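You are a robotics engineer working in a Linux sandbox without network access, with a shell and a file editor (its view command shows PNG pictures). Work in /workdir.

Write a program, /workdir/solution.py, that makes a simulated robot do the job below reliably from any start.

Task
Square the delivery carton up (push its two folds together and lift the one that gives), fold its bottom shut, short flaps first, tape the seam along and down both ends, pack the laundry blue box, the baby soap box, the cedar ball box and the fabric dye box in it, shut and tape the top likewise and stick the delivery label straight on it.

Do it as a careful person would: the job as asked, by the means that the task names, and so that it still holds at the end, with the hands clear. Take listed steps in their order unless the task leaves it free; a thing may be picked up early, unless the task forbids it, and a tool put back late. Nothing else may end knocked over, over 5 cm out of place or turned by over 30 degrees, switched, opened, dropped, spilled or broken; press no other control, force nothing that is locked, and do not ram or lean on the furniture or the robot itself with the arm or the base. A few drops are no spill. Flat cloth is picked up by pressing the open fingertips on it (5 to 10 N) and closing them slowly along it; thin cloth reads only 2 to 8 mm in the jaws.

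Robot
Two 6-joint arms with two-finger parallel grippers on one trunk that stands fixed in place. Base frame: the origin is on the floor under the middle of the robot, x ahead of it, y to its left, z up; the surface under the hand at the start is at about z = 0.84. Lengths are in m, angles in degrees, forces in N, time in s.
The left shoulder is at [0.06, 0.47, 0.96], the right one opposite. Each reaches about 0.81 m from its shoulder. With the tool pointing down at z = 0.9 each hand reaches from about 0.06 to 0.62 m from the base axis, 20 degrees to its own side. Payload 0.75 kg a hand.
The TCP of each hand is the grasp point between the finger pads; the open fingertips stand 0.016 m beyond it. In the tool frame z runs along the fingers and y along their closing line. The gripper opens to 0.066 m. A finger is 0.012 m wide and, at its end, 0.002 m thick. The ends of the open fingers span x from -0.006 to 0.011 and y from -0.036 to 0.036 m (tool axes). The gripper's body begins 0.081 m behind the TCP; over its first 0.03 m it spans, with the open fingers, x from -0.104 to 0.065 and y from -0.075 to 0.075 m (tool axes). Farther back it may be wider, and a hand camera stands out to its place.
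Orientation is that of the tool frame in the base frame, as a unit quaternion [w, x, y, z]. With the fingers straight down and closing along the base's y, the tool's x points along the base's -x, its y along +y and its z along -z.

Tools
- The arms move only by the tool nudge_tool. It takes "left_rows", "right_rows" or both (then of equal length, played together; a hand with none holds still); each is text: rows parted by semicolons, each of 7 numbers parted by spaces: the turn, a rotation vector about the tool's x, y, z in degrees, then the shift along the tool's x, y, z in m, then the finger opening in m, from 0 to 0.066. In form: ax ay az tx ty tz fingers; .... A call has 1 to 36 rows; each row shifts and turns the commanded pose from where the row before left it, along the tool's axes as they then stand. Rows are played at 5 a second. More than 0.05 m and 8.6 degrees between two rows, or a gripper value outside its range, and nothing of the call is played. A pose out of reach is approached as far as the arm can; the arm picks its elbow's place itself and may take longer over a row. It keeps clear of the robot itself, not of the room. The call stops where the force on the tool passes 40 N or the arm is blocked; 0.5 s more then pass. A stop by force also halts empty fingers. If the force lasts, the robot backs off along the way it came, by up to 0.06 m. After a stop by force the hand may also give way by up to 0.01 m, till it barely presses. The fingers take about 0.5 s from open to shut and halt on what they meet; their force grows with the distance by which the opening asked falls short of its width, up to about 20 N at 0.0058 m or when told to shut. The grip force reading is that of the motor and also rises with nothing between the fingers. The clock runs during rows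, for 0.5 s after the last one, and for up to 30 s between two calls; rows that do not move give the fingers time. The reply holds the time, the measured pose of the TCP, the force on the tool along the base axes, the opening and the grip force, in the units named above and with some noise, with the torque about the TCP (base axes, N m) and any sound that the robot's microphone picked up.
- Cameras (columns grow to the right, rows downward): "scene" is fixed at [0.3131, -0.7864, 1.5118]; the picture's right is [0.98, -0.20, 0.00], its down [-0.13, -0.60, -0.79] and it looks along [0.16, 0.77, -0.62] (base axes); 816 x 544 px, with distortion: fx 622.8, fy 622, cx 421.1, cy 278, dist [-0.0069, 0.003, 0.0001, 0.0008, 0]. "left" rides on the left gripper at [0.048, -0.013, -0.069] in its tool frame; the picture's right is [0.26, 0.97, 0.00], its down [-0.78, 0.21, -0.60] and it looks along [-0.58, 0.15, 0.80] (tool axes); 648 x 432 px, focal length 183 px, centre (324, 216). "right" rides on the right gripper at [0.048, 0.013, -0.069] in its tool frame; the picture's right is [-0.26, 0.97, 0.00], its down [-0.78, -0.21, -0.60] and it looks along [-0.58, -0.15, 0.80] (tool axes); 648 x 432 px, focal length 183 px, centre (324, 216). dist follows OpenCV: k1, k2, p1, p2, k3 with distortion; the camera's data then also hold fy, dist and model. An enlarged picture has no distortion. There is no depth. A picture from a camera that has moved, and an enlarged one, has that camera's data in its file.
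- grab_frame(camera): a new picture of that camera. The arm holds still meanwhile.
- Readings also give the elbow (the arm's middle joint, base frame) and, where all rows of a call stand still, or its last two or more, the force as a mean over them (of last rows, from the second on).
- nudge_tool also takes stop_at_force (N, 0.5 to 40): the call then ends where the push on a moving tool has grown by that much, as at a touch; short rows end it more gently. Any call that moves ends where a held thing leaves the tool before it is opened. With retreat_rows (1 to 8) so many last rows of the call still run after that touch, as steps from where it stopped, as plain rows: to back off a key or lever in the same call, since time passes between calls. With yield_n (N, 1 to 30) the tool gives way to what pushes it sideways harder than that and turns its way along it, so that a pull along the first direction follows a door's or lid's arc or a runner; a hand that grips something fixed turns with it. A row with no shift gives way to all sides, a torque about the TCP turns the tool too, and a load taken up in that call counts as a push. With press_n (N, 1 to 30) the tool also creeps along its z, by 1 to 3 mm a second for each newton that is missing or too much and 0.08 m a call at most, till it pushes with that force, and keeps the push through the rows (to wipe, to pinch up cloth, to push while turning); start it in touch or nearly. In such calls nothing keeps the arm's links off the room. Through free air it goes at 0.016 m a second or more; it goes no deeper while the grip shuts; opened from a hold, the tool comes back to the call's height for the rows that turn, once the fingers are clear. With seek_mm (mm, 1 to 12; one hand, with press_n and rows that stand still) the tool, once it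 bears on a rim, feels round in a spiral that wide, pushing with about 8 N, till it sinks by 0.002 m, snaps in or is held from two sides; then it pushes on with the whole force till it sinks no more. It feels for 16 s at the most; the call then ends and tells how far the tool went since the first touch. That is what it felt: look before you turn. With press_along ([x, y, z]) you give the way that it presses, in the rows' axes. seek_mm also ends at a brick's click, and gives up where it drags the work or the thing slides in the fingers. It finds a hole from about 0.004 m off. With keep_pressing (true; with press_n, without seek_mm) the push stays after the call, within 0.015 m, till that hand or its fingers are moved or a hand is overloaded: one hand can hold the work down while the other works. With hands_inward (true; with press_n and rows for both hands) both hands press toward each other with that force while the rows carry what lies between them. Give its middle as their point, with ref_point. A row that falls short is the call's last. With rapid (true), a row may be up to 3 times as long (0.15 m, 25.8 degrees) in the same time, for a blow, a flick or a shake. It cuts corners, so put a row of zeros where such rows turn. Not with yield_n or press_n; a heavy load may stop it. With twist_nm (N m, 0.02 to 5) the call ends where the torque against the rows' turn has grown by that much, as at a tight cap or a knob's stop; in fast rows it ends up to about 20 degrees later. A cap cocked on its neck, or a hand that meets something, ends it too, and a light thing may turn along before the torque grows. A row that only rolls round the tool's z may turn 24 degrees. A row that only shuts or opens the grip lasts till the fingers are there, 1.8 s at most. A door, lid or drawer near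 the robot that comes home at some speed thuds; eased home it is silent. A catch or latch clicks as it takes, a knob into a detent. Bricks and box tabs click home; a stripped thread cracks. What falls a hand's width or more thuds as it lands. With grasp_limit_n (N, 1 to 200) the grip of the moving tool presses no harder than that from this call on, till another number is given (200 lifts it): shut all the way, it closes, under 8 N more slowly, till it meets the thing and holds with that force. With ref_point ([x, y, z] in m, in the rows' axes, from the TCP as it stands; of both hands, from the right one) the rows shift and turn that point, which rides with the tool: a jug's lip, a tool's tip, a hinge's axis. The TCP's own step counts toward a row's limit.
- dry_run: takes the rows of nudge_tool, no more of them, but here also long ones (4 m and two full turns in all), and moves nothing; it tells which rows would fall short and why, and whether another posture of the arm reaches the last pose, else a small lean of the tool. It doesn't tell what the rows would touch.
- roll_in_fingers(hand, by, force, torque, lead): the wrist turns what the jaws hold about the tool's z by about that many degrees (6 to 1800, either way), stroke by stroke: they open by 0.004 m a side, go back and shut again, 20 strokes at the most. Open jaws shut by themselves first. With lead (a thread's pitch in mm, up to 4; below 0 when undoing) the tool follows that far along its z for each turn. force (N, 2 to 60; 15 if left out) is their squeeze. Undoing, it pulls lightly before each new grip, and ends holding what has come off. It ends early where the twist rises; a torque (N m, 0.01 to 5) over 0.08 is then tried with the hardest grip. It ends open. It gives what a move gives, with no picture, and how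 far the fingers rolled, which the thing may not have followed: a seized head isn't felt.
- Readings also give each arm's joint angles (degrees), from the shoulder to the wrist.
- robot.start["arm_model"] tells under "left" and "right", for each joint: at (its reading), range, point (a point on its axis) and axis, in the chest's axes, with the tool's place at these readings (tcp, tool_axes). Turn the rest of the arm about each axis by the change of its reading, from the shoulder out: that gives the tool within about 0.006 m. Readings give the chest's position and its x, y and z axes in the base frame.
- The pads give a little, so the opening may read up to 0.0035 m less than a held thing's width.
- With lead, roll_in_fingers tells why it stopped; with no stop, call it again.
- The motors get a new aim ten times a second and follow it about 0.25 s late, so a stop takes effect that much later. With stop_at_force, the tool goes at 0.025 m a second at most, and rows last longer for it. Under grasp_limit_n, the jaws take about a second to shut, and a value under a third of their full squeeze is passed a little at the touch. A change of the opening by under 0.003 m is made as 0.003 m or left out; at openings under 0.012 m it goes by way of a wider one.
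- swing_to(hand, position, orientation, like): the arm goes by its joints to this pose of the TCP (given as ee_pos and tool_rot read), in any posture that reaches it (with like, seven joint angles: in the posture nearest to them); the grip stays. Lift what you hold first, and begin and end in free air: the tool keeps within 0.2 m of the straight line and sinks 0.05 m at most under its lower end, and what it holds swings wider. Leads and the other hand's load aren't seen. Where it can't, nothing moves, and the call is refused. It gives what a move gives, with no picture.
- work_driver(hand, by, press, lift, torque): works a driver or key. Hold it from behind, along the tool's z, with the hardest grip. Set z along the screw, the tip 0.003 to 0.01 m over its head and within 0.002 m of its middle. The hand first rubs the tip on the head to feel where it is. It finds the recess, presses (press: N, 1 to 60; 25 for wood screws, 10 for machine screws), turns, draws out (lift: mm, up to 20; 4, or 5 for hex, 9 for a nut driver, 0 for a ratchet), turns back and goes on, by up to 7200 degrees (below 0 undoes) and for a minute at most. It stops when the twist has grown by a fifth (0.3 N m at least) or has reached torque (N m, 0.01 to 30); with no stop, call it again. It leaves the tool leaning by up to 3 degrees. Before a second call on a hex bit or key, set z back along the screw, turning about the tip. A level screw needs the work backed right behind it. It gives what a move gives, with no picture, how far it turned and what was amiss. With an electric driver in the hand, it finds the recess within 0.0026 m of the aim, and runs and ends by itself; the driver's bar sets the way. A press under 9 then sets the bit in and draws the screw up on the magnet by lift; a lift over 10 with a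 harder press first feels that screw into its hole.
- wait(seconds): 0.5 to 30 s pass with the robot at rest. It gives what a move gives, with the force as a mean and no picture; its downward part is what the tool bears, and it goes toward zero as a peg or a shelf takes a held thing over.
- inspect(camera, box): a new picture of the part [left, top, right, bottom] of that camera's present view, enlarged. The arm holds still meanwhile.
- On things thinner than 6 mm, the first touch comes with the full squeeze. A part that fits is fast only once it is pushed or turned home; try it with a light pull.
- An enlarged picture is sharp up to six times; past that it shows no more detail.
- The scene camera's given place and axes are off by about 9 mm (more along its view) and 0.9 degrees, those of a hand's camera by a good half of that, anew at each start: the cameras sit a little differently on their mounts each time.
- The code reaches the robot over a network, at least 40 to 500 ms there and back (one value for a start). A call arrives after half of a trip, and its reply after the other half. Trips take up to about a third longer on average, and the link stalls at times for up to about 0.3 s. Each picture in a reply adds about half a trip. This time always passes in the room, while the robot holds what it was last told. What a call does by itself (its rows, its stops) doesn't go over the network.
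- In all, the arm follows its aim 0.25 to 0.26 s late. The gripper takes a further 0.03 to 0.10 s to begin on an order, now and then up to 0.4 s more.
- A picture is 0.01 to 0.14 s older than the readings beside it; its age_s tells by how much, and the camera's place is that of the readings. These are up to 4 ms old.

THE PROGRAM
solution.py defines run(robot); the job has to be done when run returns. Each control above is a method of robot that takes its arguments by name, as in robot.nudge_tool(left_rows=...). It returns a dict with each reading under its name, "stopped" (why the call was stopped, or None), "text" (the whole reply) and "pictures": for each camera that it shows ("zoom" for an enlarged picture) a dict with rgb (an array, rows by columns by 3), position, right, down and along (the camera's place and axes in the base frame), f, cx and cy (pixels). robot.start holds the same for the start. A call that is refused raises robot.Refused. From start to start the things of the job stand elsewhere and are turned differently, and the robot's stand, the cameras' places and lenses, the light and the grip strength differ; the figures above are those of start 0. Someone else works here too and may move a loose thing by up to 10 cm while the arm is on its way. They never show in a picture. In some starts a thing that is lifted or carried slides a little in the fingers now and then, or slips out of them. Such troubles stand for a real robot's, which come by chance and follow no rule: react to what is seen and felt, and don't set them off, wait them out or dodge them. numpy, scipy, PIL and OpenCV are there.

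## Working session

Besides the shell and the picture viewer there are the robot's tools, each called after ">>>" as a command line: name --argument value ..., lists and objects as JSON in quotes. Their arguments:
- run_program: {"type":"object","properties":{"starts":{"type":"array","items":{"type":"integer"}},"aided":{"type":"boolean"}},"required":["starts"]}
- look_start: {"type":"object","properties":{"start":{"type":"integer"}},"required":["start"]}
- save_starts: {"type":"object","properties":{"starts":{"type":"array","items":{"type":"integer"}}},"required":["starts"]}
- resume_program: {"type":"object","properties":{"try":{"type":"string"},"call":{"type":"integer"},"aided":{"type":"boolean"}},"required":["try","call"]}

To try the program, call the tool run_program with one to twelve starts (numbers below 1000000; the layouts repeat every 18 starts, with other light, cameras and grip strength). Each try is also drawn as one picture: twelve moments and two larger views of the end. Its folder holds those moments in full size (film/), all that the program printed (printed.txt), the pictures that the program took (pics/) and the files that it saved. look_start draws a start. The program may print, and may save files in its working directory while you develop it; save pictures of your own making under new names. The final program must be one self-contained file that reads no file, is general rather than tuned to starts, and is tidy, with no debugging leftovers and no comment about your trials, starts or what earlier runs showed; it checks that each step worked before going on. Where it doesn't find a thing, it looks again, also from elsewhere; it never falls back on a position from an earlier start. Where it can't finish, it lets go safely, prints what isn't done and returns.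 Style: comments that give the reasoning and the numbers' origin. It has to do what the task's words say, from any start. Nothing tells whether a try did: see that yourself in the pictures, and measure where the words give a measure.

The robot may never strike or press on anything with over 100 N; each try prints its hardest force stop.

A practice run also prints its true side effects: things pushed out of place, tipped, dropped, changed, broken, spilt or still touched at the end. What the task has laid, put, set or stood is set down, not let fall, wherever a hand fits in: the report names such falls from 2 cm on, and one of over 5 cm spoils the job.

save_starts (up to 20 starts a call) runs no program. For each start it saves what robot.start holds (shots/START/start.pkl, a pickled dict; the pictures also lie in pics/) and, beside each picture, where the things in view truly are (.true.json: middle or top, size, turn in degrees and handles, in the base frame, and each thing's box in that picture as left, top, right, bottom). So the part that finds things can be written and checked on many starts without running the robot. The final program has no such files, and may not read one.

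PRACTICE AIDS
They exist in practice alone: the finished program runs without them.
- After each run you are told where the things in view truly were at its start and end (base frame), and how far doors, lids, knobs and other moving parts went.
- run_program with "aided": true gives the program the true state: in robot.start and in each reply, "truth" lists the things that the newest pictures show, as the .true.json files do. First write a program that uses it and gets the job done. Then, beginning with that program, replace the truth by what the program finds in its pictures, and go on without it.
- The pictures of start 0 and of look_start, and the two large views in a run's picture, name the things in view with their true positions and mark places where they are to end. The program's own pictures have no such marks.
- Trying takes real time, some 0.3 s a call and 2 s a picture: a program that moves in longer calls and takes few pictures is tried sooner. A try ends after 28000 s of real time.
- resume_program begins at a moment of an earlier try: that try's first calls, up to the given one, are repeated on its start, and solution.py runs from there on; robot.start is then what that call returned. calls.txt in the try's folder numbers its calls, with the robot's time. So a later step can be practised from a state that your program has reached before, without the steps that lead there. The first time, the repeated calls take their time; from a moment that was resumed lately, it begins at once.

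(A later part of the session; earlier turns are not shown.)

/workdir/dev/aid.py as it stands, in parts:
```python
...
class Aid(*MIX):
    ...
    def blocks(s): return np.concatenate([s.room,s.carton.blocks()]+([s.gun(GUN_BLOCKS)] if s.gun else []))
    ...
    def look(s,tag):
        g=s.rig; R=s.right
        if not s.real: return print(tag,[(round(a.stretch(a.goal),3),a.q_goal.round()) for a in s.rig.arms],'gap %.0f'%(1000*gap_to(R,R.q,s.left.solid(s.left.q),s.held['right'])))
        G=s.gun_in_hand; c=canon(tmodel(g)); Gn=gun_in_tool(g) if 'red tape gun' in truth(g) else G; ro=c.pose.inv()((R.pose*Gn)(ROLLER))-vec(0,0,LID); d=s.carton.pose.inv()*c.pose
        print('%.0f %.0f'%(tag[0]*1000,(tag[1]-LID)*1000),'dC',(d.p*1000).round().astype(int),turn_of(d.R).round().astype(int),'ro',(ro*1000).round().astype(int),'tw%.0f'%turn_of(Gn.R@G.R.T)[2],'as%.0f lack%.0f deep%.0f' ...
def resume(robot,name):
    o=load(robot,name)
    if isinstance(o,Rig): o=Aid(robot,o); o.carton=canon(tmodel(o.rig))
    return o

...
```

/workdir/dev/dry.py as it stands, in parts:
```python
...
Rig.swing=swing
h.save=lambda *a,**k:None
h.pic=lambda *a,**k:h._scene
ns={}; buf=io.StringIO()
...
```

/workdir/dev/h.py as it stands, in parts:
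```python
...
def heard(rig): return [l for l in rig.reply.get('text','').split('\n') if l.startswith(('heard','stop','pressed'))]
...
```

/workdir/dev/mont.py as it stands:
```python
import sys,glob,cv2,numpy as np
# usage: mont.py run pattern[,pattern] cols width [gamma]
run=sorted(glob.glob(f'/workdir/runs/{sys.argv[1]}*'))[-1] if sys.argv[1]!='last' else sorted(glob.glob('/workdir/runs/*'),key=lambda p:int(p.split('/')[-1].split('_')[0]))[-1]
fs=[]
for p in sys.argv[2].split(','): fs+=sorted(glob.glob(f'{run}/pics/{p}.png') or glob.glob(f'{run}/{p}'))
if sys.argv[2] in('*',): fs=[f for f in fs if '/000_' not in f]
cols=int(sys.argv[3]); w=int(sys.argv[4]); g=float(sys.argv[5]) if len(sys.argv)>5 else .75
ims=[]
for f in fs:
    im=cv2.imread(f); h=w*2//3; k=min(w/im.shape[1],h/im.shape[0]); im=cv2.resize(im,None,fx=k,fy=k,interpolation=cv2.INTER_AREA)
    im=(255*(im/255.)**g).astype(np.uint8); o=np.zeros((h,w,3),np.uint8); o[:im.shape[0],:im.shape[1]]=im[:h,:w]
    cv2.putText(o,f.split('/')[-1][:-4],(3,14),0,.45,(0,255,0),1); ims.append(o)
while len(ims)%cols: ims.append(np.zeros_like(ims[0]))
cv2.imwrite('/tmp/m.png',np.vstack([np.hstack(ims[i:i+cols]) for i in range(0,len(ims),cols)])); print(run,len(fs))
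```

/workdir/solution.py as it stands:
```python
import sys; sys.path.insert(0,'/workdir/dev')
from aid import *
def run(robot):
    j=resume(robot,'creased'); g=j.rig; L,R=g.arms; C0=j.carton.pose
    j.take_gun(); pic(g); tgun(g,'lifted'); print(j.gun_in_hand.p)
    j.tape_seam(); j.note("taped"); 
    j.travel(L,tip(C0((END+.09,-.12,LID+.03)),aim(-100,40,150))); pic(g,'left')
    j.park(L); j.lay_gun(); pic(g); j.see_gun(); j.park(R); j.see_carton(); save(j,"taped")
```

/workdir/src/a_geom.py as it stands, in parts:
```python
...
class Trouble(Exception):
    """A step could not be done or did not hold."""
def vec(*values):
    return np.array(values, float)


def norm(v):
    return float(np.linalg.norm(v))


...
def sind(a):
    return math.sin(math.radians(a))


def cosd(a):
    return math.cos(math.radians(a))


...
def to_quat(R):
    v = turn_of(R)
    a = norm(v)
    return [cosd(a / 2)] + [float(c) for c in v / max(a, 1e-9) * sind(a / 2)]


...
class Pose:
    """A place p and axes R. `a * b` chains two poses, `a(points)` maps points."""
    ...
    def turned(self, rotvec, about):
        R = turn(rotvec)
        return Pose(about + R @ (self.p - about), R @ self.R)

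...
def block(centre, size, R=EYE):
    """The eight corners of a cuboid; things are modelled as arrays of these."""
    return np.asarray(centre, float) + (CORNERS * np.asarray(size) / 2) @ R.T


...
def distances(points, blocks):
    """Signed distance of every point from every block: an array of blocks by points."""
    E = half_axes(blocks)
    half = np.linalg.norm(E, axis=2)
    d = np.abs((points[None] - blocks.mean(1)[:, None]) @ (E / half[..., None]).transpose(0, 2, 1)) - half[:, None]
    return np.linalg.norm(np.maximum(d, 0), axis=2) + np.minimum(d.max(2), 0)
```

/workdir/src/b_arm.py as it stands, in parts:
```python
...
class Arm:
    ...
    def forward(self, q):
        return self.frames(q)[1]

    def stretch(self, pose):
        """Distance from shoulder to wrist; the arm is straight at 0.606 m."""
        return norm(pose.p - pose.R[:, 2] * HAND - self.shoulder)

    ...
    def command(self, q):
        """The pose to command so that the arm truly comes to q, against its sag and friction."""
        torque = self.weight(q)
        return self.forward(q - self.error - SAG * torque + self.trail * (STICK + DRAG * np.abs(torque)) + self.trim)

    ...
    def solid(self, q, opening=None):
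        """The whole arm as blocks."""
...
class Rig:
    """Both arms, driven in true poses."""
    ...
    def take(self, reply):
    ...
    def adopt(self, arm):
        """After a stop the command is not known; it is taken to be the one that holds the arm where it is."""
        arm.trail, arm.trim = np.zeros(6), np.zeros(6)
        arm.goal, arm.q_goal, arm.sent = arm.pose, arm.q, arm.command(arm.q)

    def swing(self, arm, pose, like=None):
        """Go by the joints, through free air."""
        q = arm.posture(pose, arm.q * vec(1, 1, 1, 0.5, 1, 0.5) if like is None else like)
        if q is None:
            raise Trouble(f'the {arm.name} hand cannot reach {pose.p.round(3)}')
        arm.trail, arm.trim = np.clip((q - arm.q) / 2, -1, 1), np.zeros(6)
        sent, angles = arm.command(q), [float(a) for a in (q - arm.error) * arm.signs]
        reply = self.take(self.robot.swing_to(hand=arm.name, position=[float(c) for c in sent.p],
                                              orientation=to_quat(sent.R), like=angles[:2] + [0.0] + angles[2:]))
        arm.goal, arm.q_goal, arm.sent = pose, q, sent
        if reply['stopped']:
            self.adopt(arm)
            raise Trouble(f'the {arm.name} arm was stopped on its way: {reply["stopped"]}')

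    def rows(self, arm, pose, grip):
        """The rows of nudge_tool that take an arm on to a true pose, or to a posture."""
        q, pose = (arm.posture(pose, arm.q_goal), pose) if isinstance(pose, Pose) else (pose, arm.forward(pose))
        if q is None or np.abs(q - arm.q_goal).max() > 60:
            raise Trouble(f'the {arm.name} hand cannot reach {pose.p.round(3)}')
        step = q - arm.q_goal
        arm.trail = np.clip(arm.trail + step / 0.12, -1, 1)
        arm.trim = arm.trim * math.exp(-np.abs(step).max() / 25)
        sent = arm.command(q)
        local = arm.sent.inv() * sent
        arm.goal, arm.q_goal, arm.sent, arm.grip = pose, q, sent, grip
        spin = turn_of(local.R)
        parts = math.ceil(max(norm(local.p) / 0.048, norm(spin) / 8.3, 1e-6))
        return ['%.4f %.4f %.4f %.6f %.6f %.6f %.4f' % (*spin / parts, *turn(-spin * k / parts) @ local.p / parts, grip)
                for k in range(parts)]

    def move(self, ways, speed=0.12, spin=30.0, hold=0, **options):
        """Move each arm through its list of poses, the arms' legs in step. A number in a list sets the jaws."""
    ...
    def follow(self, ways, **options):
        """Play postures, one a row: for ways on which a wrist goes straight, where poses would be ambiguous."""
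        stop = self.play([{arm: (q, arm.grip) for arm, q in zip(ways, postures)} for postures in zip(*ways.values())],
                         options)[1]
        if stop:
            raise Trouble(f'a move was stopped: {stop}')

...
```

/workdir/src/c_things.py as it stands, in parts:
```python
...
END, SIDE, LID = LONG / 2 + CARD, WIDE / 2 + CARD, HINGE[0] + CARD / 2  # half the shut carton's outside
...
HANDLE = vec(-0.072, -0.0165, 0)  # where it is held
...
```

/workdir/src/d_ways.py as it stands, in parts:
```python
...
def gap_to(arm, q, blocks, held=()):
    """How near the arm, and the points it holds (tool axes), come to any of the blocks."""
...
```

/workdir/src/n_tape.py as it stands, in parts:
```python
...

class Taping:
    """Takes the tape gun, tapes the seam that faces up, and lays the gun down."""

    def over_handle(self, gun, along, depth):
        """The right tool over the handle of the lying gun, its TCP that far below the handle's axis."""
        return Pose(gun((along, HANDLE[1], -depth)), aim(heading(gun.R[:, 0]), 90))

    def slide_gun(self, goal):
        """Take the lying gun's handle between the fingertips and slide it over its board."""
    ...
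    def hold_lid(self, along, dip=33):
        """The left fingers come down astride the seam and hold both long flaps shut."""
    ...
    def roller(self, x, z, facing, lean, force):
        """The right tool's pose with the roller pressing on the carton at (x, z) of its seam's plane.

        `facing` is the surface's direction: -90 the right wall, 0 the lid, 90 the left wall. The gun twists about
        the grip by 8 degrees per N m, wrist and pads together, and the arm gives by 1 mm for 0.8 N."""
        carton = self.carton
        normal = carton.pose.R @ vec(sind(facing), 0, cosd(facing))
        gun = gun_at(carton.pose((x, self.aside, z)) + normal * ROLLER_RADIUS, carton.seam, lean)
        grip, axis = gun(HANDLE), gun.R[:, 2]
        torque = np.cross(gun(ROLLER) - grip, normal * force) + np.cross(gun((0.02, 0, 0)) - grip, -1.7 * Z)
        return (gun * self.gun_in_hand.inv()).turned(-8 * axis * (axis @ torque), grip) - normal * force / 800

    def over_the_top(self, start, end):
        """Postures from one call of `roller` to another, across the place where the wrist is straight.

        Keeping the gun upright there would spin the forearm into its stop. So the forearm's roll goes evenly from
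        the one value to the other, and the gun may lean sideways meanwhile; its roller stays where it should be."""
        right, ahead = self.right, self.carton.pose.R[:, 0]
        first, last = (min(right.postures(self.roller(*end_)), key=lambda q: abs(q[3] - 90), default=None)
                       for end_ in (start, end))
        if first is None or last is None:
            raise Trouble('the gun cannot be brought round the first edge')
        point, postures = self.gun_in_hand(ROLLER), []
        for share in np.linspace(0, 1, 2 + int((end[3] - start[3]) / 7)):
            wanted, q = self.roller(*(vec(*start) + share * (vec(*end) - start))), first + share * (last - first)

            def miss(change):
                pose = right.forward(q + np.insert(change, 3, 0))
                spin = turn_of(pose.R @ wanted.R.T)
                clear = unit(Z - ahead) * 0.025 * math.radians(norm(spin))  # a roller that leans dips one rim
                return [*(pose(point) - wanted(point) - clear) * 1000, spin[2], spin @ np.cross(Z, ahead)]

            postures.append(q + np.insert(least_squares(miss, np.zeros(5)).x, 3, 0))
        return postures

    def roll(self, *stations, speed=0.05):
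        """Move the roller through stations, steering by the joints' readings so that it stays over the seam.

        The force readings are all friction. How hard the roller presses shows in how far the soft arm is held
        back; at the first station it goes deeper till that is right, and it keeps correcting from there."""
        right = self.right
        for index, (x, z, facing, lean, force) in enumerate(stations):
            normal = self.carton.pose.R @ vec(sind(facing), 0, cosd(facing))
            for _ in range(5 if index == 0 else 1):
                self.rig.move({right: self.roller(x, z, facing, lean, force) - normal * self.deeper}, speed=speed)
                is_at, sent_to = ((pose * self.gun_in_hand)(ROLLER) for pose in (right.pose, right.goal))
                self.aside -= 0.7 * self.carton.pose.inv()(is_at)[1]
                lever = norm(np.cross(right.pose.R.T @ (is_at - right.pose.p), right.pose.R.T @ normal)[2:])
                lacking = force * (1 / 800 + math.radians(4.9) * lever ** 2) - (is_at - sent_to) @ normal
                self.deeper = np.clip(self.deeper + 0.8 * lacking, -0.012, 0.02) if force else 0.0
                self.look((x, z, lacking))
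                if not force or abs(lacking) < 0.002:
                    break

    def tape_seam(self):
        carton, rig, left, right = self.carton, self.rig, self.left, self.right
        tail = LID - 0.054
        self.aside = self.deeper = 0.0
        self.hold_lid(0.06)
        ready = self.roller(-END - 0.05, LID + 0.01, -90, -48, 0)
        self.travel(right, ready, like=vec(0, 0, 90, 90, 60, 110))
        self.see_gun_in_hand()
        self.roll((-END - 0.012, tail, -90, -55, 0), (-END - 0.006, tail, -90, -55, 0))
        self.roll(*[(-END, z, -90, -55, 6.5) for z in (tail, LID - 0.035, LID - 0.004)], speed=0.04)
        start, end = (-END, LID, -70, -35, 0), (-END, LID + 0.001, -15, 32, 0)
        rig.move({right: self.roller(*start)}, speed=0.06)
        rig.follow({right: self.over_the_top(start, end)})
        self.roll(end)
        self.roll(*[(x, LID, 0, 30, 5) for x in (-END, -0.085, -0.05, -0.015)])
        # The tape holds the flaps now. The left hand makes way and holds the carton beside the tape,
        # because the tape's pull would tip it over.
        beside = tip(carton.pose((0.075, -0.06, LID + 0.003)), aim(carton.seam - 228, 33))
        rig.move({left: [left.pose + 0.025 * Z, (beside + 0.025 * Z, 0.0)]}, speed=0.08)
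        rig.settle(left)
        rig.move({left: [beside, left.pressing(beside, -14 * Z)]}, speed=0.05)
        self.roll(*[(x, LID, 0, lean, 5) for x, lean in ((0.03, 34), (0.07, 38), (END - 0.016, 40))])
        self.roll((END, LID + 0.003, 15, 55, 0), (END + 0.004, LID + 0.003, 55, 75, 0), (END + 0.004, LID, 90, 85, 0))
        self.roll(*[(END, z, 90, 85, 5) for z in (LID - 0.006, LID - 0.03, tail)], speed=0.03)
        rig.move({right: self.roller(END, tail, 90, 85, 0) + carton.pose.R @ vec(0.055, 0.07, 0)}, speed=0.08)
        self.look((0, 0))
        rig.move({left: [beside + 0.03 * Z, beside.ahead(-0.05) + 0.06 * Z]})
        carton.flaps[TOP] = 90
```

>>> resume_program --try "061_start0" --call 97 --aided true

```text
start 0: the program crashed; ended at 261 s after 45 calls; force stops 1, the hardest at 40 N; side effects: pc gun is still touched; picture: runs/070_start0/film.png
truly, at the start (base frame, m): laundry blue box middle [0.439, 0.193, 0.869], turned -89.0 degrees; delivery carton inside top [0.4, -0.115, 0.918], turned -90.0 degrees; baby soap box middle [0.442, 0.083, 0.868], turned -89.0 degrees; cedar ball box middle [0.354, 0.191, 0.87], turned -89.0 degrees; fabric dye box middle [0.357, 0.081, 0.867], turned -89.0 degrees; delivery label middle [0.566, 0.141, 0.926], turned -89.0 degrees; delivery carton left bottom flap middle [0.36, -0.08, 0.848], turned to 0.0 degrees (shut 90.0, open 0.0); goods board middle [0.486, 0.139, 0.845], turned -89.0 degrees; delivery carton front bottom flap middle [0.356, -0.115, 0.842], turned to 0.0 degrees (shut 90.0, open 0.0); delivery carton left wall middle [0.445, -0.08, 0.848], turned to 2.0 degrees (shut 90.0, open 0.0); delivery carton back bottom flap middle [0.356, -0.265, 0.851], turned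 to 0.0 degrees (shut 90.0, open 0.0); label feeder middle [0.592, 0.142, 0.888], turned -89.0 degrees; delivery carton right bottom flap middle [0.36, -0.3, 0.844], turned to -0.0 degrees (shut 90.0, open 0.0); delivery carton back wall middle [0.445, -0.265, 0.851], turned to 178.0 degrees (shut 90.0, open 0.0); delivery carton left top flap middle [0.53, -0.08, 0.848], turned to 0.0 degrees (shut 90.0, open 0.0); delivery carton front top flap middle [0.534, -0.115, 0.842], turned to 0.0 degrees (shut 90.0, open 0.0)
truly, at the end (base frame, m): delivery carton middle [0.384, -0.074, 0.966], turned 115.0 degrees; laundry blue box middle [0.439, 0.193, 0.869], turned -89.0 degrees; delivery carton inside top [0.314, -0.107, 1.011], turned 115.0 degrees; baby soap box middle [0.442, 0.084, 0.868], turned -88.0 degrees; cedar ball box middle [0.354, 0.191, 0.87], turned -89.0 degrees; fabric dye box middle [0.357, 0.081, 0.867], turned -89.0 degrees; delivery label middle [0.566, 0.141, 0.926], turned -89.0 degrees; delivery carton front bottom flap middle [0.349, -0.09, 1.017], turned to 90.2 degrees (shut 90.0, open 0.0); delivery carton left bottom flap middle [0.345, -0.17, 1.013], turned to 89.9 degrees (shut 90.0, open 0.0); delivery carton back bottom flap middle [0.276, -0.117, 1.017], turned to 90.2 degrees (shut 90.0, open 0.0); delivery carton right bottom flap middle [0.28, -0.038, 1.013], turned to 89.9 degrees (shut 90.0, open 0.0); delivery carton left wall middle [0.36, -0.205, 0.966], turned to 87.4 degrees (shut 90.0, open 0.0); delivery carton back wall middle [0.242, -0.134, 0.966], turned to 92.6 degrees (shut 90.0, open 0.0); red tape gun middle [0.389, -0.207, 1.149], turned -64.0 degrees; delivery carton right wall middle [0.265, -0.003, 0.966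], turned to 87.4 degrees (shut 90.0, open 0.0); delivery carton front top flap middle [0.383, -0.075, 0.878], turned to 1.3 degrees (shut 90.0, open 0.0)
truly, parts that move: delivery carton left bottom flap turns from 90 (shut) to 0 (open) degrees: 0 at the start, 0 to 164.5 on the way, 89.9 at the end; delivery carton front bottom flap turns from 90 (shut) to 0 (open) degrees: 0 at the start, 0 to 90.3 on the way, 90.2 at the end; delivery carton left wall turns from 90 (shut) to 0 (open) degrees: 2 at the start, 2 to 88.6 on the way, 87.4 at the end; delivery carton back bottom flap turns from 90 (shut) to 0 (open) degrees: 0 at the start, 0 to 90.3 on the way, 90.2 at the end; delivery carton right bottom flap turns from 90 (shut) to 0 (open) degrees: -0 at the start, -0 to 145.9 on the way, 89.9 at the end; delivery carton back wall turns from 90 (shut) to 0 (open) degrees: 178 at the start, 91.4 to 178 on the way, 92.6 at the end; delivery carton left top flap turns from 90 (shut) to 0 (open) degrees: 0 at the start, 0 to 1.2 on the way, 1.1 at the end; delivery carton front top flap turns from 90 (shut) to 0 (open) degrees: 0 at the start, -2.3 to 1.3 on the way, 1.3 at the end
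gun ([0.32, -0.472, 0.88], 4.0, 0)
lifted gun [0.32, -0.471, 0.999] 5.0 1 in tool: c [-74.  18. -55.] h [ 19.  -0. -56.] op 0.0114
[-0.072  0.016 -0.053]
gun tilt 0.9 [-0.074  0.021 -0.052]
-126 -54 dC [0 0 0] [0 0 0] ro [-138   -2  -57] tw0 as2 lack-1 deep0 piv0.8 beta-0.0
-120 -54 dC [0 0 0] [0 0 0] ro [-132    2  -58] tw1 as1 lack-1 deep0 piv0.8 beta-0.5
-114 -54 dC [2 0 2] [0 1 0] ro [-127   -1  -54] tw-0 as1 lack-2 deep-1 piv1.0 beta1.1
-114 -35 dC [3 0 3] [0 2 0] ro [-127    1  -42] tw-1 as1 lack2 deep-0 piv0.6 beta0.1 rip
-114 -4 dC [4 1 3] [0 2 0] ro [-127    1  -12] tw-1 as-0 lack2 deep2 piv0.8 beta0.1 rip
-114 1 dC [0 0 0] [0 0 0] ro [-121   -3   11] tw1 as1 lack0 deep0 piv0.5 beta-0.5
-114 0 dC [0 0 0] [0 0 0] ro [-121   -2    8] tw0 as1 lack4 deep3 piv1.1 beta0.1 rip
-114 0 dC [0 0 0] [0 0 0] ro [-122   -3    5] tw0 as1 lack4 deep6 piv0.9 beta0.1
-114 0 dC [0 0 0] [0 0 0] ro [-126   -4    5] tw-1 as2 lack2 deep8 piv0.9 beta0.3
-114 0 dC [0 0 0] [0 0 0] ro [-127    0    1] tw-1 as1 lack5 deep12 piv0.5 beta-0.6 rip
-114 0 dC [1 0 1] [0 1 0] ro [-129    0   -9] tw-2 as0 lack9 deep20 piv0.9 beta-0.8
-85 0 dC [ 4 -2  3] [0 2 0] ro [-129   -1  -10] tw-7 as-1 lack8 deep20 piv1.4 beta-0.9
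-50 0 dC [13 -2  8] [-1  5  0] ro [-126    0  -12] tw-11 as0 lack4 deep20 piv0.6 beta-2.2
-15 0 dC [42 -3  0] [0 0 0] ro [-128    2    3] tw-8 as1 lack0 deep20 piv1.0 beta-2.6 rip
Traceback (most recent call last):
  File "solution.py", line 6, in run
    j.tape_seam(); j.note("taped");
    ~~~~~~~~~~~^^
  File "/workdir/src/n_tape.py", line 150, in tape_seam
    rig.move({left: [left.pose + 0.025 * Z, (beside + 0.025 * Z, 0.0)]}, speed=0.08)
    ~~~~~~~~^^^^^^^^^^^^^^^^^^^^^^^^^^^^^^^^^^^^^^^^^^^^^^^^^^^^^^^^^^^^^^^^^^^^^^^^
  File "/workdir/src/b_arm.py", line 246, in move
    raise Trouble(f'a move was stopped: {stop}')
a_geom.Trouble: a move was stopped: stopped in row 4 (right hand): the force on the tool passed its limit at 40 N (the readings are from after the stop) (hand on the other arm); the commanded pose is now the measured one
```

```bash
cd /workdir
python3 - <<'E'
s=open('/workdir/src/n_tape.py').read()
s=s.replace("carton.pose((x, self.aside, z)) + normal","carton.pose((x, 0, z)) + normal")
a=s.index("    def roll(self"); b=s.index("    def tape_seam")
s=s[:a]+'''    def roll(self, *stations, speed=0.05, tries=4):
        """Move the roller through stations, steering it by the joints' readings.

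        The force readings are all friction. How hard the roller presses shows in how far the soft arm is held
        back; at the first station it goes deeper till that is right, and it keeps correcting from there."""
        right, carton = self.right, self.carton
        for index, (x, z, facing, lean, force) in enumerate(stations):
            normal = carton.pose.R @ vec(sind(facing), 0, cosd(facing))
            for _ in range(tries if index == 0 else 1):
                self.rig.move({right: self.roller(x, z, facing, lean, force) + self.steer}, speed=speed)
                is_at, sent_to = ((pose * self.gun_in_hand)(ROLLER) for pose in (right.pose, right.goal))
                miss = carton.pose((x, 0, z)) + normal * ROLLER_RADIUS - is_at
                if force:
                    sunk = miss @ normal
                    lever = np.cross(is_at - right.pose.p, normal) @ right.pose.R[:, 2]
                    lacking = force * (1 / 800 + math.radians(4.9) * lever ** 2) - (is_at - sent_to) @ normal
                    miss = miss - normal * (sunk + (lacking if sunk < 0.008 else 0))
                self.steer = np.clip(self.steer + 0.7 * miss, -0.02, 0.02)
                self.look((x, z, is_at, miss))
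                if norm(miss) < 0.003:
                    break

'''+s[b:]
s=s.replace("self.aside = self.deeper = 0.0","self.steer = np.zeros(3)")
s=s.replace("self.hold_lid(0.06)","self.hold_lid(0.05)").replace("(0, 17)","(0, 19)")
a=s.index("        self.roll((-END - 0.012"); b=s.index("        # The tape holds the flaps now")
s=s[:a]+'''        self.roll((-END - 0.01, tail, -90, -55, 0))
        self.roll(*[(-END, z, -90, -55, 6.5) for z in (tail, LID - 0.03, LID - 0.009)], speed=0.04)
        start, end = (-END - 0.002, LID, -70, -35, 0), (-END + 0.006, LID + 0.005, 0, 30, 0)
        rig.move({right: self.roller(*start)}, speed=0.06)
        rig.follow({right: self.over_the_top(start, end)})
        self.steer = np.zeros(3)
        self.roll(end)
        self.roll(*[(x, LID, 0, 30, 5) for x in (-END + 0.008, -0.08, -0.05, -0.02)], tries=2)
'''+s[b:]
a=s.index("        self.roll(*[(x, LID, 0, lean, 5)"); b=s.index("        rig.move({left: [beside + 0.03")
s=s[:a]+'''        self.roll(*[(x, LID, 0, lean, 5) for x, lean in ((0.025, 32), (0.07, 35), (END - 0.007, 35))], tries=1)
        self.steer = np.zeros(3)
        self.roll((END, LID + 0.005, 15, 50, 0), (END + 0.004, LID + 0.003, 55, 75, 0), tries=1)
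        self.roll((END + 0.005, LID - 0.008, 90, 85, 0))
        self.roll(*[(END, z, 90, 85, 5.5) for z in (LID - 0.009, LID - 0.03, tail)], speed=0.03)
        rig.move({right: self.roller(END, tail, 90, 85, 0) + carton.pose.R @ vec(0.055, 0.07, 0)}, speed=0.08)
        self.look((0, 0, X, X * 0))
'''+s[b:]
open('/workdir/src/n_tape.py','w').write(s)
s=open('/workdir/dev/aid.py').read()
a=s.index("        print('%.0f %.0f'%(tag[0]"); b=s.index("def resume")
s=s[:a]+'''        mm=lambda v:(np.asarray(v)*1000).round().astype(int); Ci=s.carton.pose.inv()
        print(*mm((tag[0],tag[1]-LID)),'dC',mm(d.p),'ro',mm(ro),'rd',mm(Ci(tag[2])-LID*Z),'miss',mm(Ci.R@tag[3]),'st',mm(Ci.R@s.steer),'piv%.0f'%math.degrees(math.asin(Gn.R[2,0])),*[h[7:] for h in heard(g)])
'''+s[b:]
open('/workdir/dev/aid.py','w').write(s)
E
python3 dev/dry.py
```

```text
dry ok
```

>>> resume_program --try "061_start0" --call 97 --aided true

```text
start 0: the program crashed; ended at 258 s after 42 calls; force stops 1, the hardest at 40 N; side effects: pc gun is still touched; picture: runs/071_start0/film.png
truly, at the start (base frame, m): laundry blue box middle [0.439, 0.193, 0.869], turned -89.0 degrees; delivery carton inside top [0.4, -0.115, 0.918], turned -90.0 degrees; baby soap box middle [0.442, 0.083, 0.868], turned -89.0 degrees; cedar ball box middle [0.354, 0.191, 0.87], turned -89.0 degrees; fabric dye box middle [0.357, 0.081, 0.867], turned -89.0 degrees; delivery label middle [0.566, 0.141, 0.926], turned -89.0 degrees; delivery carton left bottom flap middle [0.36, -0.08, 0.848], turned to 0.0 degrees (shut 90.0, open 0.0); goods board middle [0.486, 0.139, 0.845], turned -89.0 degrees; delivery carton front bottom flap middle [0.356, -0.115, 0.842], turned to 0.0 degrees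 (shut 90.0, open 0.0); delivery carton left wall middle [0.445, -0.08, 0.848], turned to 2.0 degrees (shut 90.0, open 0.0); delivery carton back bottom flap middle [0.356, -0.265, 0.851], turned to 0.0 degrees (shut 90.0, open 0.0); label feeder middle [0.592, 0.142, 0.888], turned -89.0 degrees; delivery carton right bottom flap middle [0.36, -0.3, 0.844], turned to -0.0 degrees (shut 90.0, open 0.0); delivery carton back wall middle [0.445, -0.265, 0.851], turned to 178.0 degrees (shut 90.0, open 0.0); delivery carton left top flap middle [0.53, -0.08, 0.848], turned to 0.0 degrees (shut 90.0, open 0.0); delivery carton front top flap middle [0.534, -0.115, 0.842], turned to 0.0 degrees (shut 90.0, open 0.0)
truly, at the end (base frame, m): delivery carton middle [0.44, -0.148, 0.966], turned 124.0 degrees; laundry blue box middle [0.439, 0.193, 0.869], turned -89.0 degrees; delivery carton inside top [0.377, -0.191, 1.011], turned 124.0 degrees; baby soap box middle [0.442, 0.084, 0.868], turned -88.0 degrees; cedar ball box middle [0.354, 0.191, 0.87], turned -89.0 degrees; fabric dye box middle [0.357, 0.081, 0.867], turned -89.0 degrees; delivery label middle [0.566, 0.141, 0.926], turned -89.0 degrees; delivery carton right bottom flap middle [0.332, -0.129, 1.013], turned to 90.2 degrees (shut 90.0, open 0.0); delivery carton back bottom flap middle [0.341, -0.208, 1.017], turned to 90.3 degrees (shut 90.0, open 0.0); delivery carton front bottom flap middle [0.409, -0.17, 1.017], turned to 90.3 degrees (shut 90.0, open 0.0); delivery carton right wall middle [0.312, -0.096, 0.966], turned to 87.6 degrees (shut 90.0, open 0.0); red tape gun middle [0.383, -0.202, 1.181], turned -62.0 degrees; delivery carton back wall middle [0.31, -0.229, 0.966], turned to 92.4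 degrees (shut 90.0, open 0.0); delivery carton left bottom flap middle [0.418, -0.249, 1.013], turned to 90.2 degrees (shut 90.0, open 0.0); delivery carton right top flap middle [0.312, -0.096, 0.882], turned to -0.0 degrees (shut 90.0, open 0.0); delivery carton front top flap middle [0.44, -0.148, 0.878], turned to 0.7 degrees (shut 90.0, open 0.0)
truly, parts that move: delivery carton left bottom flap turns from 90 (shut) to 0 (open) degrees: 0 at the start, 0 to 90.2 on the way, 90.2 at the end; delivery carton front bottom flap turns from 90 (shut) to 0 (open) degrees: 0 at the start, 0 to 90.4 on the way, 90.3 at the end; delivery carton left wall turns from 90 (shut) to 0 (open) degrees: 2 at the start, 2 to 87.7 on the way, 87.7 at the end; delivery carton back bottom flap turns from 90 (shut) to 0 (open) degrees: 0 at the start, 0 to 90.3 on the way, 90.3 at the end; delivery carton right bottom flap turns from 90 (shut) to 0 (open) degrees: -0 at the start, -0 to 90.3 on the way, 90.2 at the end; delivery carton back wall turns from 90 (shut) to 0 (open) degrees: 178 at the start, 92.3 to 178 on the way, 92.4 at the end; delivery carton left top flap turns from 90 (shut) to 0 (open) degrees: 0 at the start, 0 to 1.1 on the way, 1.1 at the end; delivery carton front top flap turns from 90 (shut) to 0 (open) degrees: 0 at the start, 0 to 0.7 on the way, 0.7 at the end
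gun ([0.32, -0.472, 0.88], 4.0, 0)
lifted gun [0.321, -0.472, 0.998] 5.0 1 in tool: c [-73.  18. -55.] h [ 20.  -1. -56.] op 0.0113
[-0.072  0.016 -0.053]
gun tilt 1.2 [-0.074  0.021 -0.053]
-124 -54 dC [0 0 0] ro [-135    1  -59] rd [-135    0  -57] miss [-1  0  3] st [-1  0  2] piv1
-124 -54 dC [0 0 0] ro [-135    1  -57] rd [-136    1  -56] miss [ 0 -1  2] st [-1 -1  4] piv1
-114 -54 dC [0 0 0] ro [-127    3  -50] rd [-125    1  -45] miss [-2 -1 -9] st [-2 -1 -2] piv0 rip
-114 -54 dC [0 0 0] ro [-127    4  -54] rd [-124    0  -47] miss [ 0  0 -7] st [-3 -1 -7] piv0
-114 -54 dC [1 0 0] ro [-128    3  -57] rd [-124    0  -50] miss [ 0  0 -4] st [-3 -1 -9] piv0
-114 -54 dC [0 0 0] ro [-128    4  -60] rd [-124   -1  -53] miss [ 0  1 -1] st [ -3   0 -10] piv0
-114 -30 dC [0 0 0] ro [-128    6  -43] rd [-124    2  -36] miss [ 0 -2  6] st [-3 -1 -6] piv0
-114 -9 dC [1 0 0] ro [-127    3  -18] rd [-124   -2  -11] miss [1 2 2] st [-2  0 -4] piv-0 rip
-108 5 dC [ 0 -1  0] ro [-105    3   13] rd [-108   -1   15] miss [1 1 3] st [1 0 2] piv-0
-106 0 dC [ 1 -1  0] ro [-105    1   14] rd [-106   -2   13] miss [ 1  2 -1] st [1 2 1] piv-0 rip
-80 0 dC [ 1 -1  0] ro [-76   3  13] rd [-78   0  13] miss [-2  0  0] st [0 2 1] piv-0 rip
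-50 0 dC [ 1 -1  0] ro [-48   3  13] rd [-51   0  13] miss [ 1  0 -1] st [1 2 1] piv-0
-20 0 dC [ 1 -1  0] ro [-41   4  13] rd [-44   1  14] miss [24 -1  1] st [18  1  1] piv-0 rip
Traceback (most recent call last):
  File "solution.py", line 6, in run
    j.tape_seam(); j.note("taped");
    ~~~~~~~~~~~^^
  File "/workdir/src/n_tape.py", line 154, in tape_seam
    rig.move({left: [left.pose + 0.025 * Z, (beside + 0.025 * Z, 0.0)]}, speed=0.08)
    ~~~~~~~~^^^^^^^^^^^^^^^^^^^^^^^^^^^^^^^^^^^^^^^^^^^^^^^^^^^^^^^^^^^^^^^^^^^^^^^^
  File "/workdir/src/b_arm.py", line 246, in move
    raise Trouble(f'a move was stopped: {stop}')
a_geom.Trouble: a move was stopped: stopped in row 6 (left hand): the force on the tool passed its limit at 40 N (the readings are from after the stop) (hand on the other arm); the commanded pose is now the measured one
```

```bash
cd /workdir; head -12 runs/071_start0/printed.txt | cut -c1-150;  python3 dev/mont.py last '*_left,film/11*,film/12*' 2 500 .7; ls runs/071_start0/pics | tail -4; python3 - <<'E'
import glob,cv2,numpy as np
f=sorted(glob.glob('/workdir/runs/071_start0/pics/*_left.png'))[-1]; g=sorted(glob.glob('/workdir/runs/071_start0/pics/*_scene.png'))[-1]
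a=cv2.imread(f); b=cv2.imread(g)[112:544,100:748]; cv2.imwrite('/tmp/m.png',cv2.resize(np.hstack([a,b]),None,fx=.8,fy=.8))
E
```

```text
gun ([0.32, -0.472, 0.88], 4.0, 0)
lifted gun [0.321, -0.472, 0.998] 5.0 1 in tool: c [-73.  18. -55.] h [ 20.  -1. -56.] op 0.0113
[-0.072  0.016 -0.053]
gun tilt 1.2 [-0.074  0.021 -0.053]
-124 -54 dC [0 0 0] ro [-135    1  -59] rd [-135    0  -57] miss [-1  0  3] st [-1  0  2] piv1
-124 -54 dC [0 0 0] ro [-135    1  -57] rd [-136    1  -56] miss [ 0 -1  2] st [-1 -1  4] piv1
-114 -54 dC [0 0 0] ro [-127    3  -50] rd [-125    1  -45] miss [-2 -1 -9] st [-2 -1 -2] piv0 rip
-114 -54 dC [0 0 0] ro [-127    4  -54] rd [-124    0  -47] miss [ 0  0 -7] st [-3 -1 -7] piv0
-114 -54 dC [1 0 0] ro [-128    3  -57] rd [-124    0  -50] miss [ 0  0 -4] st [-3 -1 -9] piv0
-114 -54 dC [0 0 0] ro [-128    4  -60] rd [-124   -1  -53] miss [ 0  1 -1] st [ -3   0 -10] piv0
-114 -30 dC [0 0 0] ro [-128    6  -43] rd [-124    2  -36] miss [ 0 -2  6] st [-3 -1 -6] piv0
-114 -9 dC [1 0 0] ro [-127    3  -18] rd [-124   -2  -11] miss [1 2 2] st [-2  0 -4] piv-0 rip
/workdir/runs/071_start0 1
145_scene.json
145_scene.png
155_scene.json
155_scene.pngTraceback (most recent call last):
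  File "<stdin>", line 2, in <module>
IndexError: list index out of range
```

View /tmp/m.png

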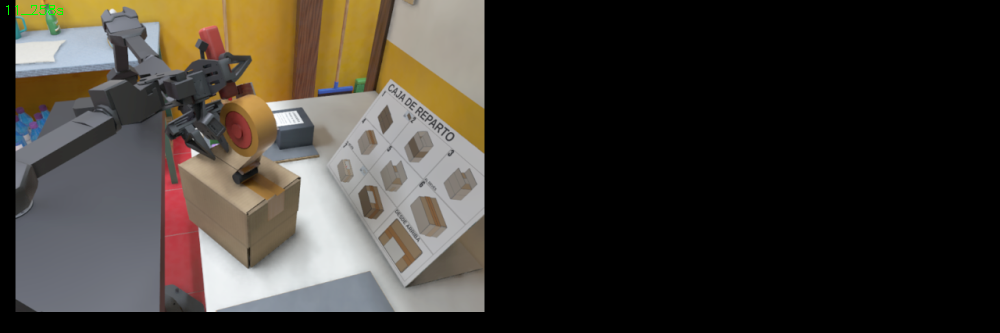

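```bash
cd /workdir; python3 - <<'E'
s=open('/workdir/dev/dry.py').read()
s=s.replace("h.save=lambda","""import aid
_init=aid.resume
def res(r,n): last['j']=_init(r,n); return last['j']
aid.resume=res
_play=Rig.play; _rows=Rig.rows
def rows(s,arm,*a):
    out=_rows(s,arm,*a); j=last.get('j')
    if j:
        o=s.arms[arm is s.left]; H=j.held.get(arm.name,()); B=o.solid(o.q_goal)
        if o is s.right and len(j.held.get('right',())) and j.gun is None: B=np.concatenate([B,(o.goal*j.gun_in_hand)(GUN_BLOCKS)])
        m=last.setdefault('m',[1,1,1,0]); m[0]=min(m[0],gap_to(arm,arm.q_goal,B,H)); m[1]=min(m[1],gap_to(arm,arm.q_goal,j.room,H))
        m[2]=min(m[2],distances(arm.goal(arm.body),j.carton.blocks()).min()); m[3]=max(m[3],arm.stretch(arm.goal))
    return out
def play(s,*a):
    last['m']=[1,1,1,0]; out=_play(s,*a); m=last['m']
    if m[0]<.014 or m[1]<.008 or m[2]<.004 or m[3]>.57:
        f=[x for x in traceback.extract_stack() if 'b_arm' not in x.filename and 'dry' not in x.filename][-2:]
        print('NEAR',*['%s:%d'%(x.name,x.lineno) for x in f],'arms %.0f room %.0f carton %.0f stretch %.0f'%tuple(1000*x for x in m),file=sys.stderr)
    return out
Rig.rows=rows; Rig.play=play
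h.save=aid.save=lambda""").replace("h.pic=lambda","h.pic=aid.pic=lambda")
open('/workdir/dev/dry.py','w').write(s)
s=open('/workdir/src/n_tape.py').read()
a=s.index("        grip, axis = gun(HANDLE)"); b=s.index("    def over_the_top")
s=s[:a]+'''        return twisted(gun, normal * force, -8) * self.gun_in_hand.inv() - normal * force / 800

'''+s[b:]
s=s.replace('''class Taping:''','''def twisted(gun, force, give):
    """The gun turned about the grip by `give` degrees per N m of its own weight and of a force on its roller."""
    grip, axis = gun(HANDLE), gun.R[:, 2]
    torque = np.cross(gun(ROLLER) - grip, force) + np.cross(gun((0.02, 0, 0)) - grip, -1.7 * Z)
    return gun.turned(give * axis * (axis @ torque), grip)


class Taping:''')
s=s.replace("miss = carton.pose((x, 0, z)) + normal * ROLLER_RADIUS - is_at","miss = (carton.pose((x, 0, z)) + normal * ROLLER_RADIUS\n                        - twisted(right.pose * self.gun_in_hand, normal * force, 3)(ROLLER))")
s=s.replace("self.roll(*[(x, LID, 0, 30, 5) for x in (-END + 0.008, -0.08, -0.05, -0.02)], tries=2)","self.roll(*[(x, LID, 0, lean, 5) for x, lean in ((-END + 0.008, 30), (-0.07, 21), (-0.03, 12))], tries=2)")
s=s.replace("rig.move({left: [left.pose + 0.025 * Z, (beside + 0.025 * Z, 0.0)]}, speed=0.08)","rig.move({left: [left.pose + carton.pose.R @ vec(0.02, 0, 0.012), (beside + 0.02 * Z, 0.0)]}, speed=0.08)")
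s=s.replace("((0.025, 32), (0.07, 35), (END - 0.007, 35))","((0.015, 18), (0.06, 24), (END - 0.007, 30))")
s=s.replace("self.hold_lid(0.05)","self.hold_lid(0.055)")
open('/workdir/src/n_tape.py','w').write(s)
E
python3 dev/dry.py
```

```text
dry okNEAR tape_seam:145 hold_lid:83 arms 60 room 60 carton 3 stretch 551
NEAR run:6 tape_seam:170 arms 60 room 60 carton 51 stretch 577
NEAR run:8 lay_gun:67 arms 60 room -1 carton 138 stretch 208
```

```bash
cd /workdir; sed -i 's/rig.move({left: \[beside + 0.03 \* Z, beside.ahead(-0.05) + 0.06 \* Z\]})/rig.move({left: [beside + 0.015 * Z, beside + carton.pose.R @ vec(0.06, -0.02, 0.04)]})/' src/n_tape.py; python3 dev/dry.py
```

```text
dry okNEAR tape_seam:145 hold_lid:83 arms 60 room 60 carton 3 stretch 551
NEAR run:8 lay_gun:67 arms 60 room -1 carton 138 stretch 208
```

>>> resume_program --try "061_start0" --call 97 --aided true

```text
start 0: the program crashed; ended at 297 s after 63 calls; force stops 0; side effects: pc gun is still touched; picture: runs/072_start0/film.png
truly, at the start (base frame, m): laundry blue box middle [0.439, 0.193, 0.869], turned -89.0 degrees; delivery carton inside top [0.4, -0.115, 0.918], turned -90.0 degrees; baby soap box middle [0.442, 0.083, 0.868], turned -89.0 degrees; cedar ball box middle [0.354, 0.191, 0.87], turned -89.0 degrees; fabric dye box middle [0.357, 0.081, 0.867], turned -89.0 degrees; delivery label middle [0.566, 0.141, 0.926], turned -89.0 degrees; delivery carton left bottom flap middle [0.36, -0.08, 0.848], turned to 0.0 degrees (shut 90.0, open 0.0); goods board middle [0.486, 0.139, 0.845], turned -89.0 degrees; delivery carton front bottom flap middle [0.356, -0.115, 0.842], turned to 0.0 degrees (shut 90.0, open 0.0); delivery carton left wall middle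 [0.445, -0.08, 0.848], turned to 2.0 degrees (shut 90.0, open 0.0); delivery carton back bottom flap middle [0.356, -0.265, 0.851], turned to 0.0 degrees (shut 90.0, open 0.0); label feeder middle [0.592, 0.142, 0.888], turned -89.0 degrees; delivery carton right bottom flap middle [0.36, -0.3, 0.844], turned to -0.0 degrees (shut 90.0, open 0.0); delivery carton back wall middle [0.445, -0.265, 0.851], turned to 178.0 degrees (shut 90.0, open 0.0); delivery carton left top flap middle [0.53, -0.08, 0.848], turned to 0.0 degrees (shut 90.0, open 0.0); delivery carton front top flap middle [0.534, -0.115, 0.842], turned to 0.0 degrees (shut 90.0, open 0.0)
truly, at the end (base frame, m): delivery carton middle [0.44, -0.149, 0.966], turned 124.0 degrees; laundry blue box middle [0.439, 0.193, 0.869], turned -89.0 degrees; delivery carton inside top [0.377, -0.192, 1.011], turned 124.0 degrees; baby soap box middle [0.442, 0.084, 0.868], turned -88.0 degrees; cedar ball box middle [0.354, 0.191, 0.87], turned -89.0 degrees; fabric dye box middle [0.357, 0.081, 0.867], turned -89.0 degrees; delivery label middle [0.566, 0.141, 0.926], turned -89.0 degrees; red tape gun middle [0.077, 0.004, 1.072], turned -62.0 degrees; delivery carton right wall middle [0.312, -0.097, 0.966], turned to 87.7 degrees (shut 90.0, open 0.0); delivery carton right bottom flap middle [0.333, -0.129, 1.013], turned to 90.0 degrees (shut 90.0, open 0.0); delivery carton right top flap middle [0.312, -0.097, 0.882], turned to -0.0 degrees (shut 90.0, open 0.0); goods board middle [0.486, 0.139, 0.845], turned -89.0 degrees; delivery carton front bottom flap middle [0.409, -0.17, 1.017], turned to 90.3 degrees (shut 90.0, open 0.0); delivery carton back bottom flap middle [0.342, -0.209, 1.017],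 turned to 90.2 degrees (shut 90.0, open 0.0); label feeder middle [0.592, 0.142, 0.888], turned -89.0 degrees; delivery carton back wall middle [0.31, -0.23, 0.966], turned to 92.3 degrees (shut 90.0, open 0.0)
truly, parts that move: delivery carton left bottom flap turns from 90 (shut) to 0 (open) degrees: 0 at the start, 0 to 90.3 on the way, 90 at the end; delivery carton front bottom flap turns from 90 (shut) to 0 (open) degrees: 0 at the start, 0 to 90.3 on the way, 90.3 at the end; delivery carton left wall turns from 90 (shut) to 0 (open) degrees: 2 at the start, 2 to 87.7 on the way, 87.7 at the end; delivery carton back bottom flap turns from 90 (shut) to 0 (open) degrees: 0 at the start, 0 to 90.3 on the way, 90.2 at the end; delivery carton right bottom flap turns from 90 (shut) to 0 (open) degrees: -0 at the start, -0 to 90.3 on the way, 90 at the end; delivery carton back wall turns from 90 (shut) to 0 (open) degrees: 178 at the start, 92.3 to 178 on the way, 92.3 at the end; delivery carton left top flap turns from 90 (shut) to 0 (open) degrees: 0 at the start, 0 to 1.1 on the way, 1.1 at the end; delivery carton front top flap turns from 90 (shut) to 0 (open) degrees: 0 at the start, 0 to 0.8 on the way, 0.8 at the end
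 3] piv1
118 3 dC [ 0 -1  0] ro [130  -2   6] rd [126   1   9] miss [ 1 -1  3] st [-1 -1  5] piv1
119 -8 dC [ 0 -1  0] ro [133  -3 -10] rd [130   0  -7] miss [1 0 0] st [-1 -1  6] piv1
114 -9 dC [ 0 -1  0] ro [128  19 -11] rd [120  -1  -2] miss [-3  1 -3] st [-3  0  3] piv-5 rip
114 -9 dC [ 0 -1  0] ro [128  24 -11] rd [120   0  -2] miss [-1  0 -3] st [-4  0  1] piv-6
114 -9 dC [ 0 -1  0] ro [127  25 -13] rd [120   0  -4] miss [-1  0  0] st [-4  0  1] piv-6
114 -30 dC [ 0 -1  0] ro [127  26 -32] rd [119   0 -24] miss [-1  0 -1] st [-5  0  1] piv-6
114 -54 dC [ 0 -1  0] ro [127  26 -58] rd [119  -1 -49] miss [ 0  1 -1] st [-5  0  0] piv-7
0 -52 dC [ 0 -1  0] ro [191  96 -66] rd [ -194  -626 -1018] miss [0 0 0] st [-5  0  0] piv-7 snap
taped n=59 C=[ 0.375 -0.189  0.966] s=124.2 tilt=0 sh=92 up=[90 90 90 90.] dn=[ 1  1  1 -0.]
       l [ 0.  2. -1.] F17 op0 r [-1.  0. -4.] F13 op12
Traceback (most recent call last):
  File "solution.py", line 8, in run
    j.park(L); j.lay_gun(); pic(g); j.see_gun(); j.park(R); j.see_carton(); save(j,"taped")
               ~~~~~~~~~^^
  File "/workdir/src/n_tape.py", line 64, in lay_gun
    self.travel(right, deep + 0.1 * Z, like=vec(0, 0, 90, 0, 90, 0))
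    ~~~~~~~~~~~^^^^^^^^^^^^^^^^^^^^^^^^^^^^^^^^^^^^^^^^^^^^^^^^^^^^^
  File "/workdir/dev/aid.py", line 18, in travel
    travel(s.rig,arm,pose,s.blocks(),like,s.held.get(arm.name,()))
    ~~~~~~^^^^^^^^^^^^^^^^^^^^^^^^^^^^^^^^^^^^^^^^^^^^^^^^^^^^^^^^
  File "/workdir/src/d_ways.py", line 73, in travel
    rig.swing(arm, arm.forward(q), q)
    ~~~~~~~~~^^^^^^^^^^^^^^^^^^^^^^^^
  File "/workdir/src/b_arm.py", line 194, in swing
    reply = self.take(self.robot.swing_to(hand=arm.name, position=[float(c) for c in sent.p],
                      ~~~~~~~~~~~~~~~~~~~^^^^^^^^^^^^^^^^^^^^^^^^^^^^^^^^^^^^^^^^^^^^^^^^^^^^
Refused: it found no way there; nothing moved
```

```bash
cd /workdir; head -8 runs/072_start0/printed.txt | cut -c1-150; cat > dev/two.py <<'E'
import glob,cv2,numpy as np,sys
run=sorted(glob.glob('/workdir/runs/*'),key=lambda p:int(p.split('/')[-1].split('_')[0]))[-1]; ims=[]
for a in sys.argv[1:]:
    cam,k=(a.split(':')+['-1'])[:2]; im=cv2.imread(sorted(glob.glob(f'{run}/pics/*_{cam}.png'))[int(k)])
    if cam=='scene': im=im[112:544,100:748]
    ims.append(cv2.resize(im,(510,340),interpolation=cv2.INTER_AREA))
cv2.imwrite('/tmp/m.png',(255*(np.hstack(ims)/255.)**.75).astype(np.uint8))
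E
python3 dev/two.py left scene
```

```text
gun ([0.32, -0.471, 0.88], 4.0, 0)
lifted gun [0.318, -0.47, 0.998] 4.0 1 in tool: c [-72.  18. -56.] h [ 22.  -0. -56.] op 0.0114
[-0.072  0.016 -0.053]
gun tilt 0.6 [-0.072  0.021 -0.053]
-124 -54 dC [0 0 0] ro [-136   -3  -60] rd [-136    0  -59] miss [1 0 6] st [1 0 4] piv1
-124 -54 dC [0 0 0] ro [-135   -1  -56] rd [-135    0  -56] miss [0 0 3] st [0 0 6] piv1
-114 -54 dC [2 1 1] ro [-127   -3  -50] rd [-123   -2  -43] miss [-2  2 -4] st [-1  1  3] piv1 rip
-114 -54 dC [2 1 1] ro [-128    1  -52] rd [-123    2  -44] miss [ 0 -2 -3] st [-1 -1  1] piv1
```

View /tmp/m.png

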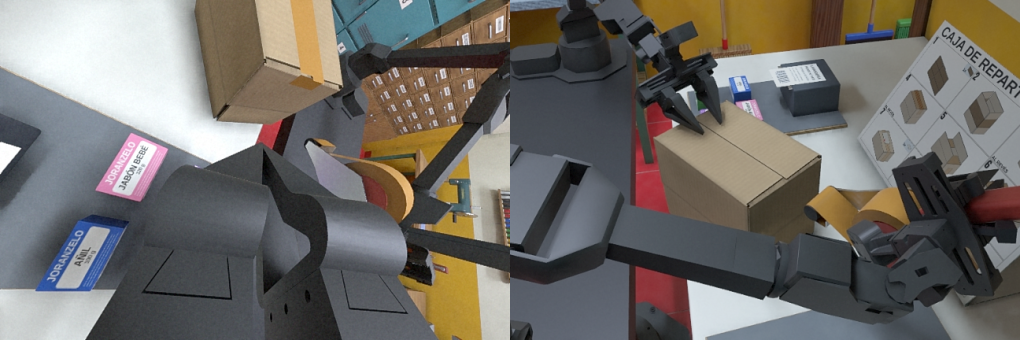

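```bash
cd /workdir
python3 - <<'E'
s=open('/workdir/src/n_tape.py').read()
s=s.replace("        self.roll((END + 0.005, LID - 0.008, 90, 85, 0))\n","""        # Pressed end on, the gun swings between the jaws till its roll lies against the hand's camera block.
        # It is aimed as it will then lie, so that the swing brings the roller under the tape.
        held = self.gun_in_hand
        play = math.degrees(math.asin(held.R[2, 0])) + 6.5 + 430 * (held(HANDLE)[2] + 0.0535)
        self.gun_in_hand = held.turned(-play * Y, vec(0.013, 0, -0.04))
        self.roll((END + 0.006, LID - 0.008, 90, 85, 0))
""")
s=s.replace("for z in (LID - 0.009, LID - 0.03, tail)], speed=0.03)\n        rig.move({right: self.roller(END, tail","for z in (LID - 0.016, LID - 0.006, LID - 0.03, tail)], speed=0.03)\n        rig.move({right: self.roller(END, tail")
open('/workdir/src/n_tape.py','w').write(s)
s=open('/workdir/src/b_arm.py').read()
a=s.index("    def swing(self"); b=s.index("    def rows(self")
s=s[:a]+'''    def swing(self, arm, q):
        """Go straight by the joints to a posture, through free air."""
        trail, arm.trail, arm.trim = arm.trail, np.clip((q - arm.q) / 2, -1, 1), np.zeros(6)
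        sent, angles = arm.command(q), [float(a) for a in (q - arm.error) * arm.signs]
        try:
            reply = self.take(self.robot.swing_to(hand=arm.name, position=[float(c) for c in sent.p],
                                                  orientation=to_quat(sent.R), like=angles[:2] + [0.0] + angles[2:]))
        except self.robot.Refused:
            arm.trail = trail
            return self.follow({arm: np.linspace(arm.q_goal, q, 2 + int(np.abs(q - arm.q_goal).max() / 5))[1:]})
        arm.goal, arm.q_goal, arm.sent = arm.forward(q), q, sent
        if reply['stopped']:
            self.adopt(arm)
            raise Trouble(f'the {arm.name} arm was stopped on its way: {reply["stopped"]}')

'''+s[b:]
open('/workdir/src/b_arm.py','w').write(s)
s=open('/workdir/src/d_ways.py').read()
s=s.replace("rig.swing(arm, arm.forward(q), q)","rig.swing(arm, q)")
open('/workdir/src/d_ways.py','w').write(s)
E
python3 - <<'E'
import sys; sys.path.insert(0,'/workdir/dev')
from aid import *
held=Pose((-.072,.021,-.053),np.diag([-1.,1,-1])); print(held.turned(-7.1*Y,vec(.013,0,-.04)).R[2,0])
E
python3 dev/dry.py
```

```text
-0.12360147674049268
dry okNEAR tape_seam:145 hold_lid:83 arms 60 room 60 carton 3 stretch 551
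NEAR tape_seam:171 roll:127 arms 11 room 60 carton 112 stretch 491
NEAR tape_seam:172 roll:127 arms 7 room 60 carton 97 stretch 475
NEAR tape_seam:172 roll:127 arms 3 room 60 carton 91 stretch 464
NEAR tape_seam:172 roll:127 arms 3 room 60 carton 92 stretch 463
NEAR tape_seam:172 roll:127 arms 2 room 60 carton 91 stretch 463
NEAR tape_seam:172 roll:127 arms 2 room 60 carton 90 stretch 458
NEAR run:8 lay_gun:67 arms 60 room -1 carton 138 stretch 208
```

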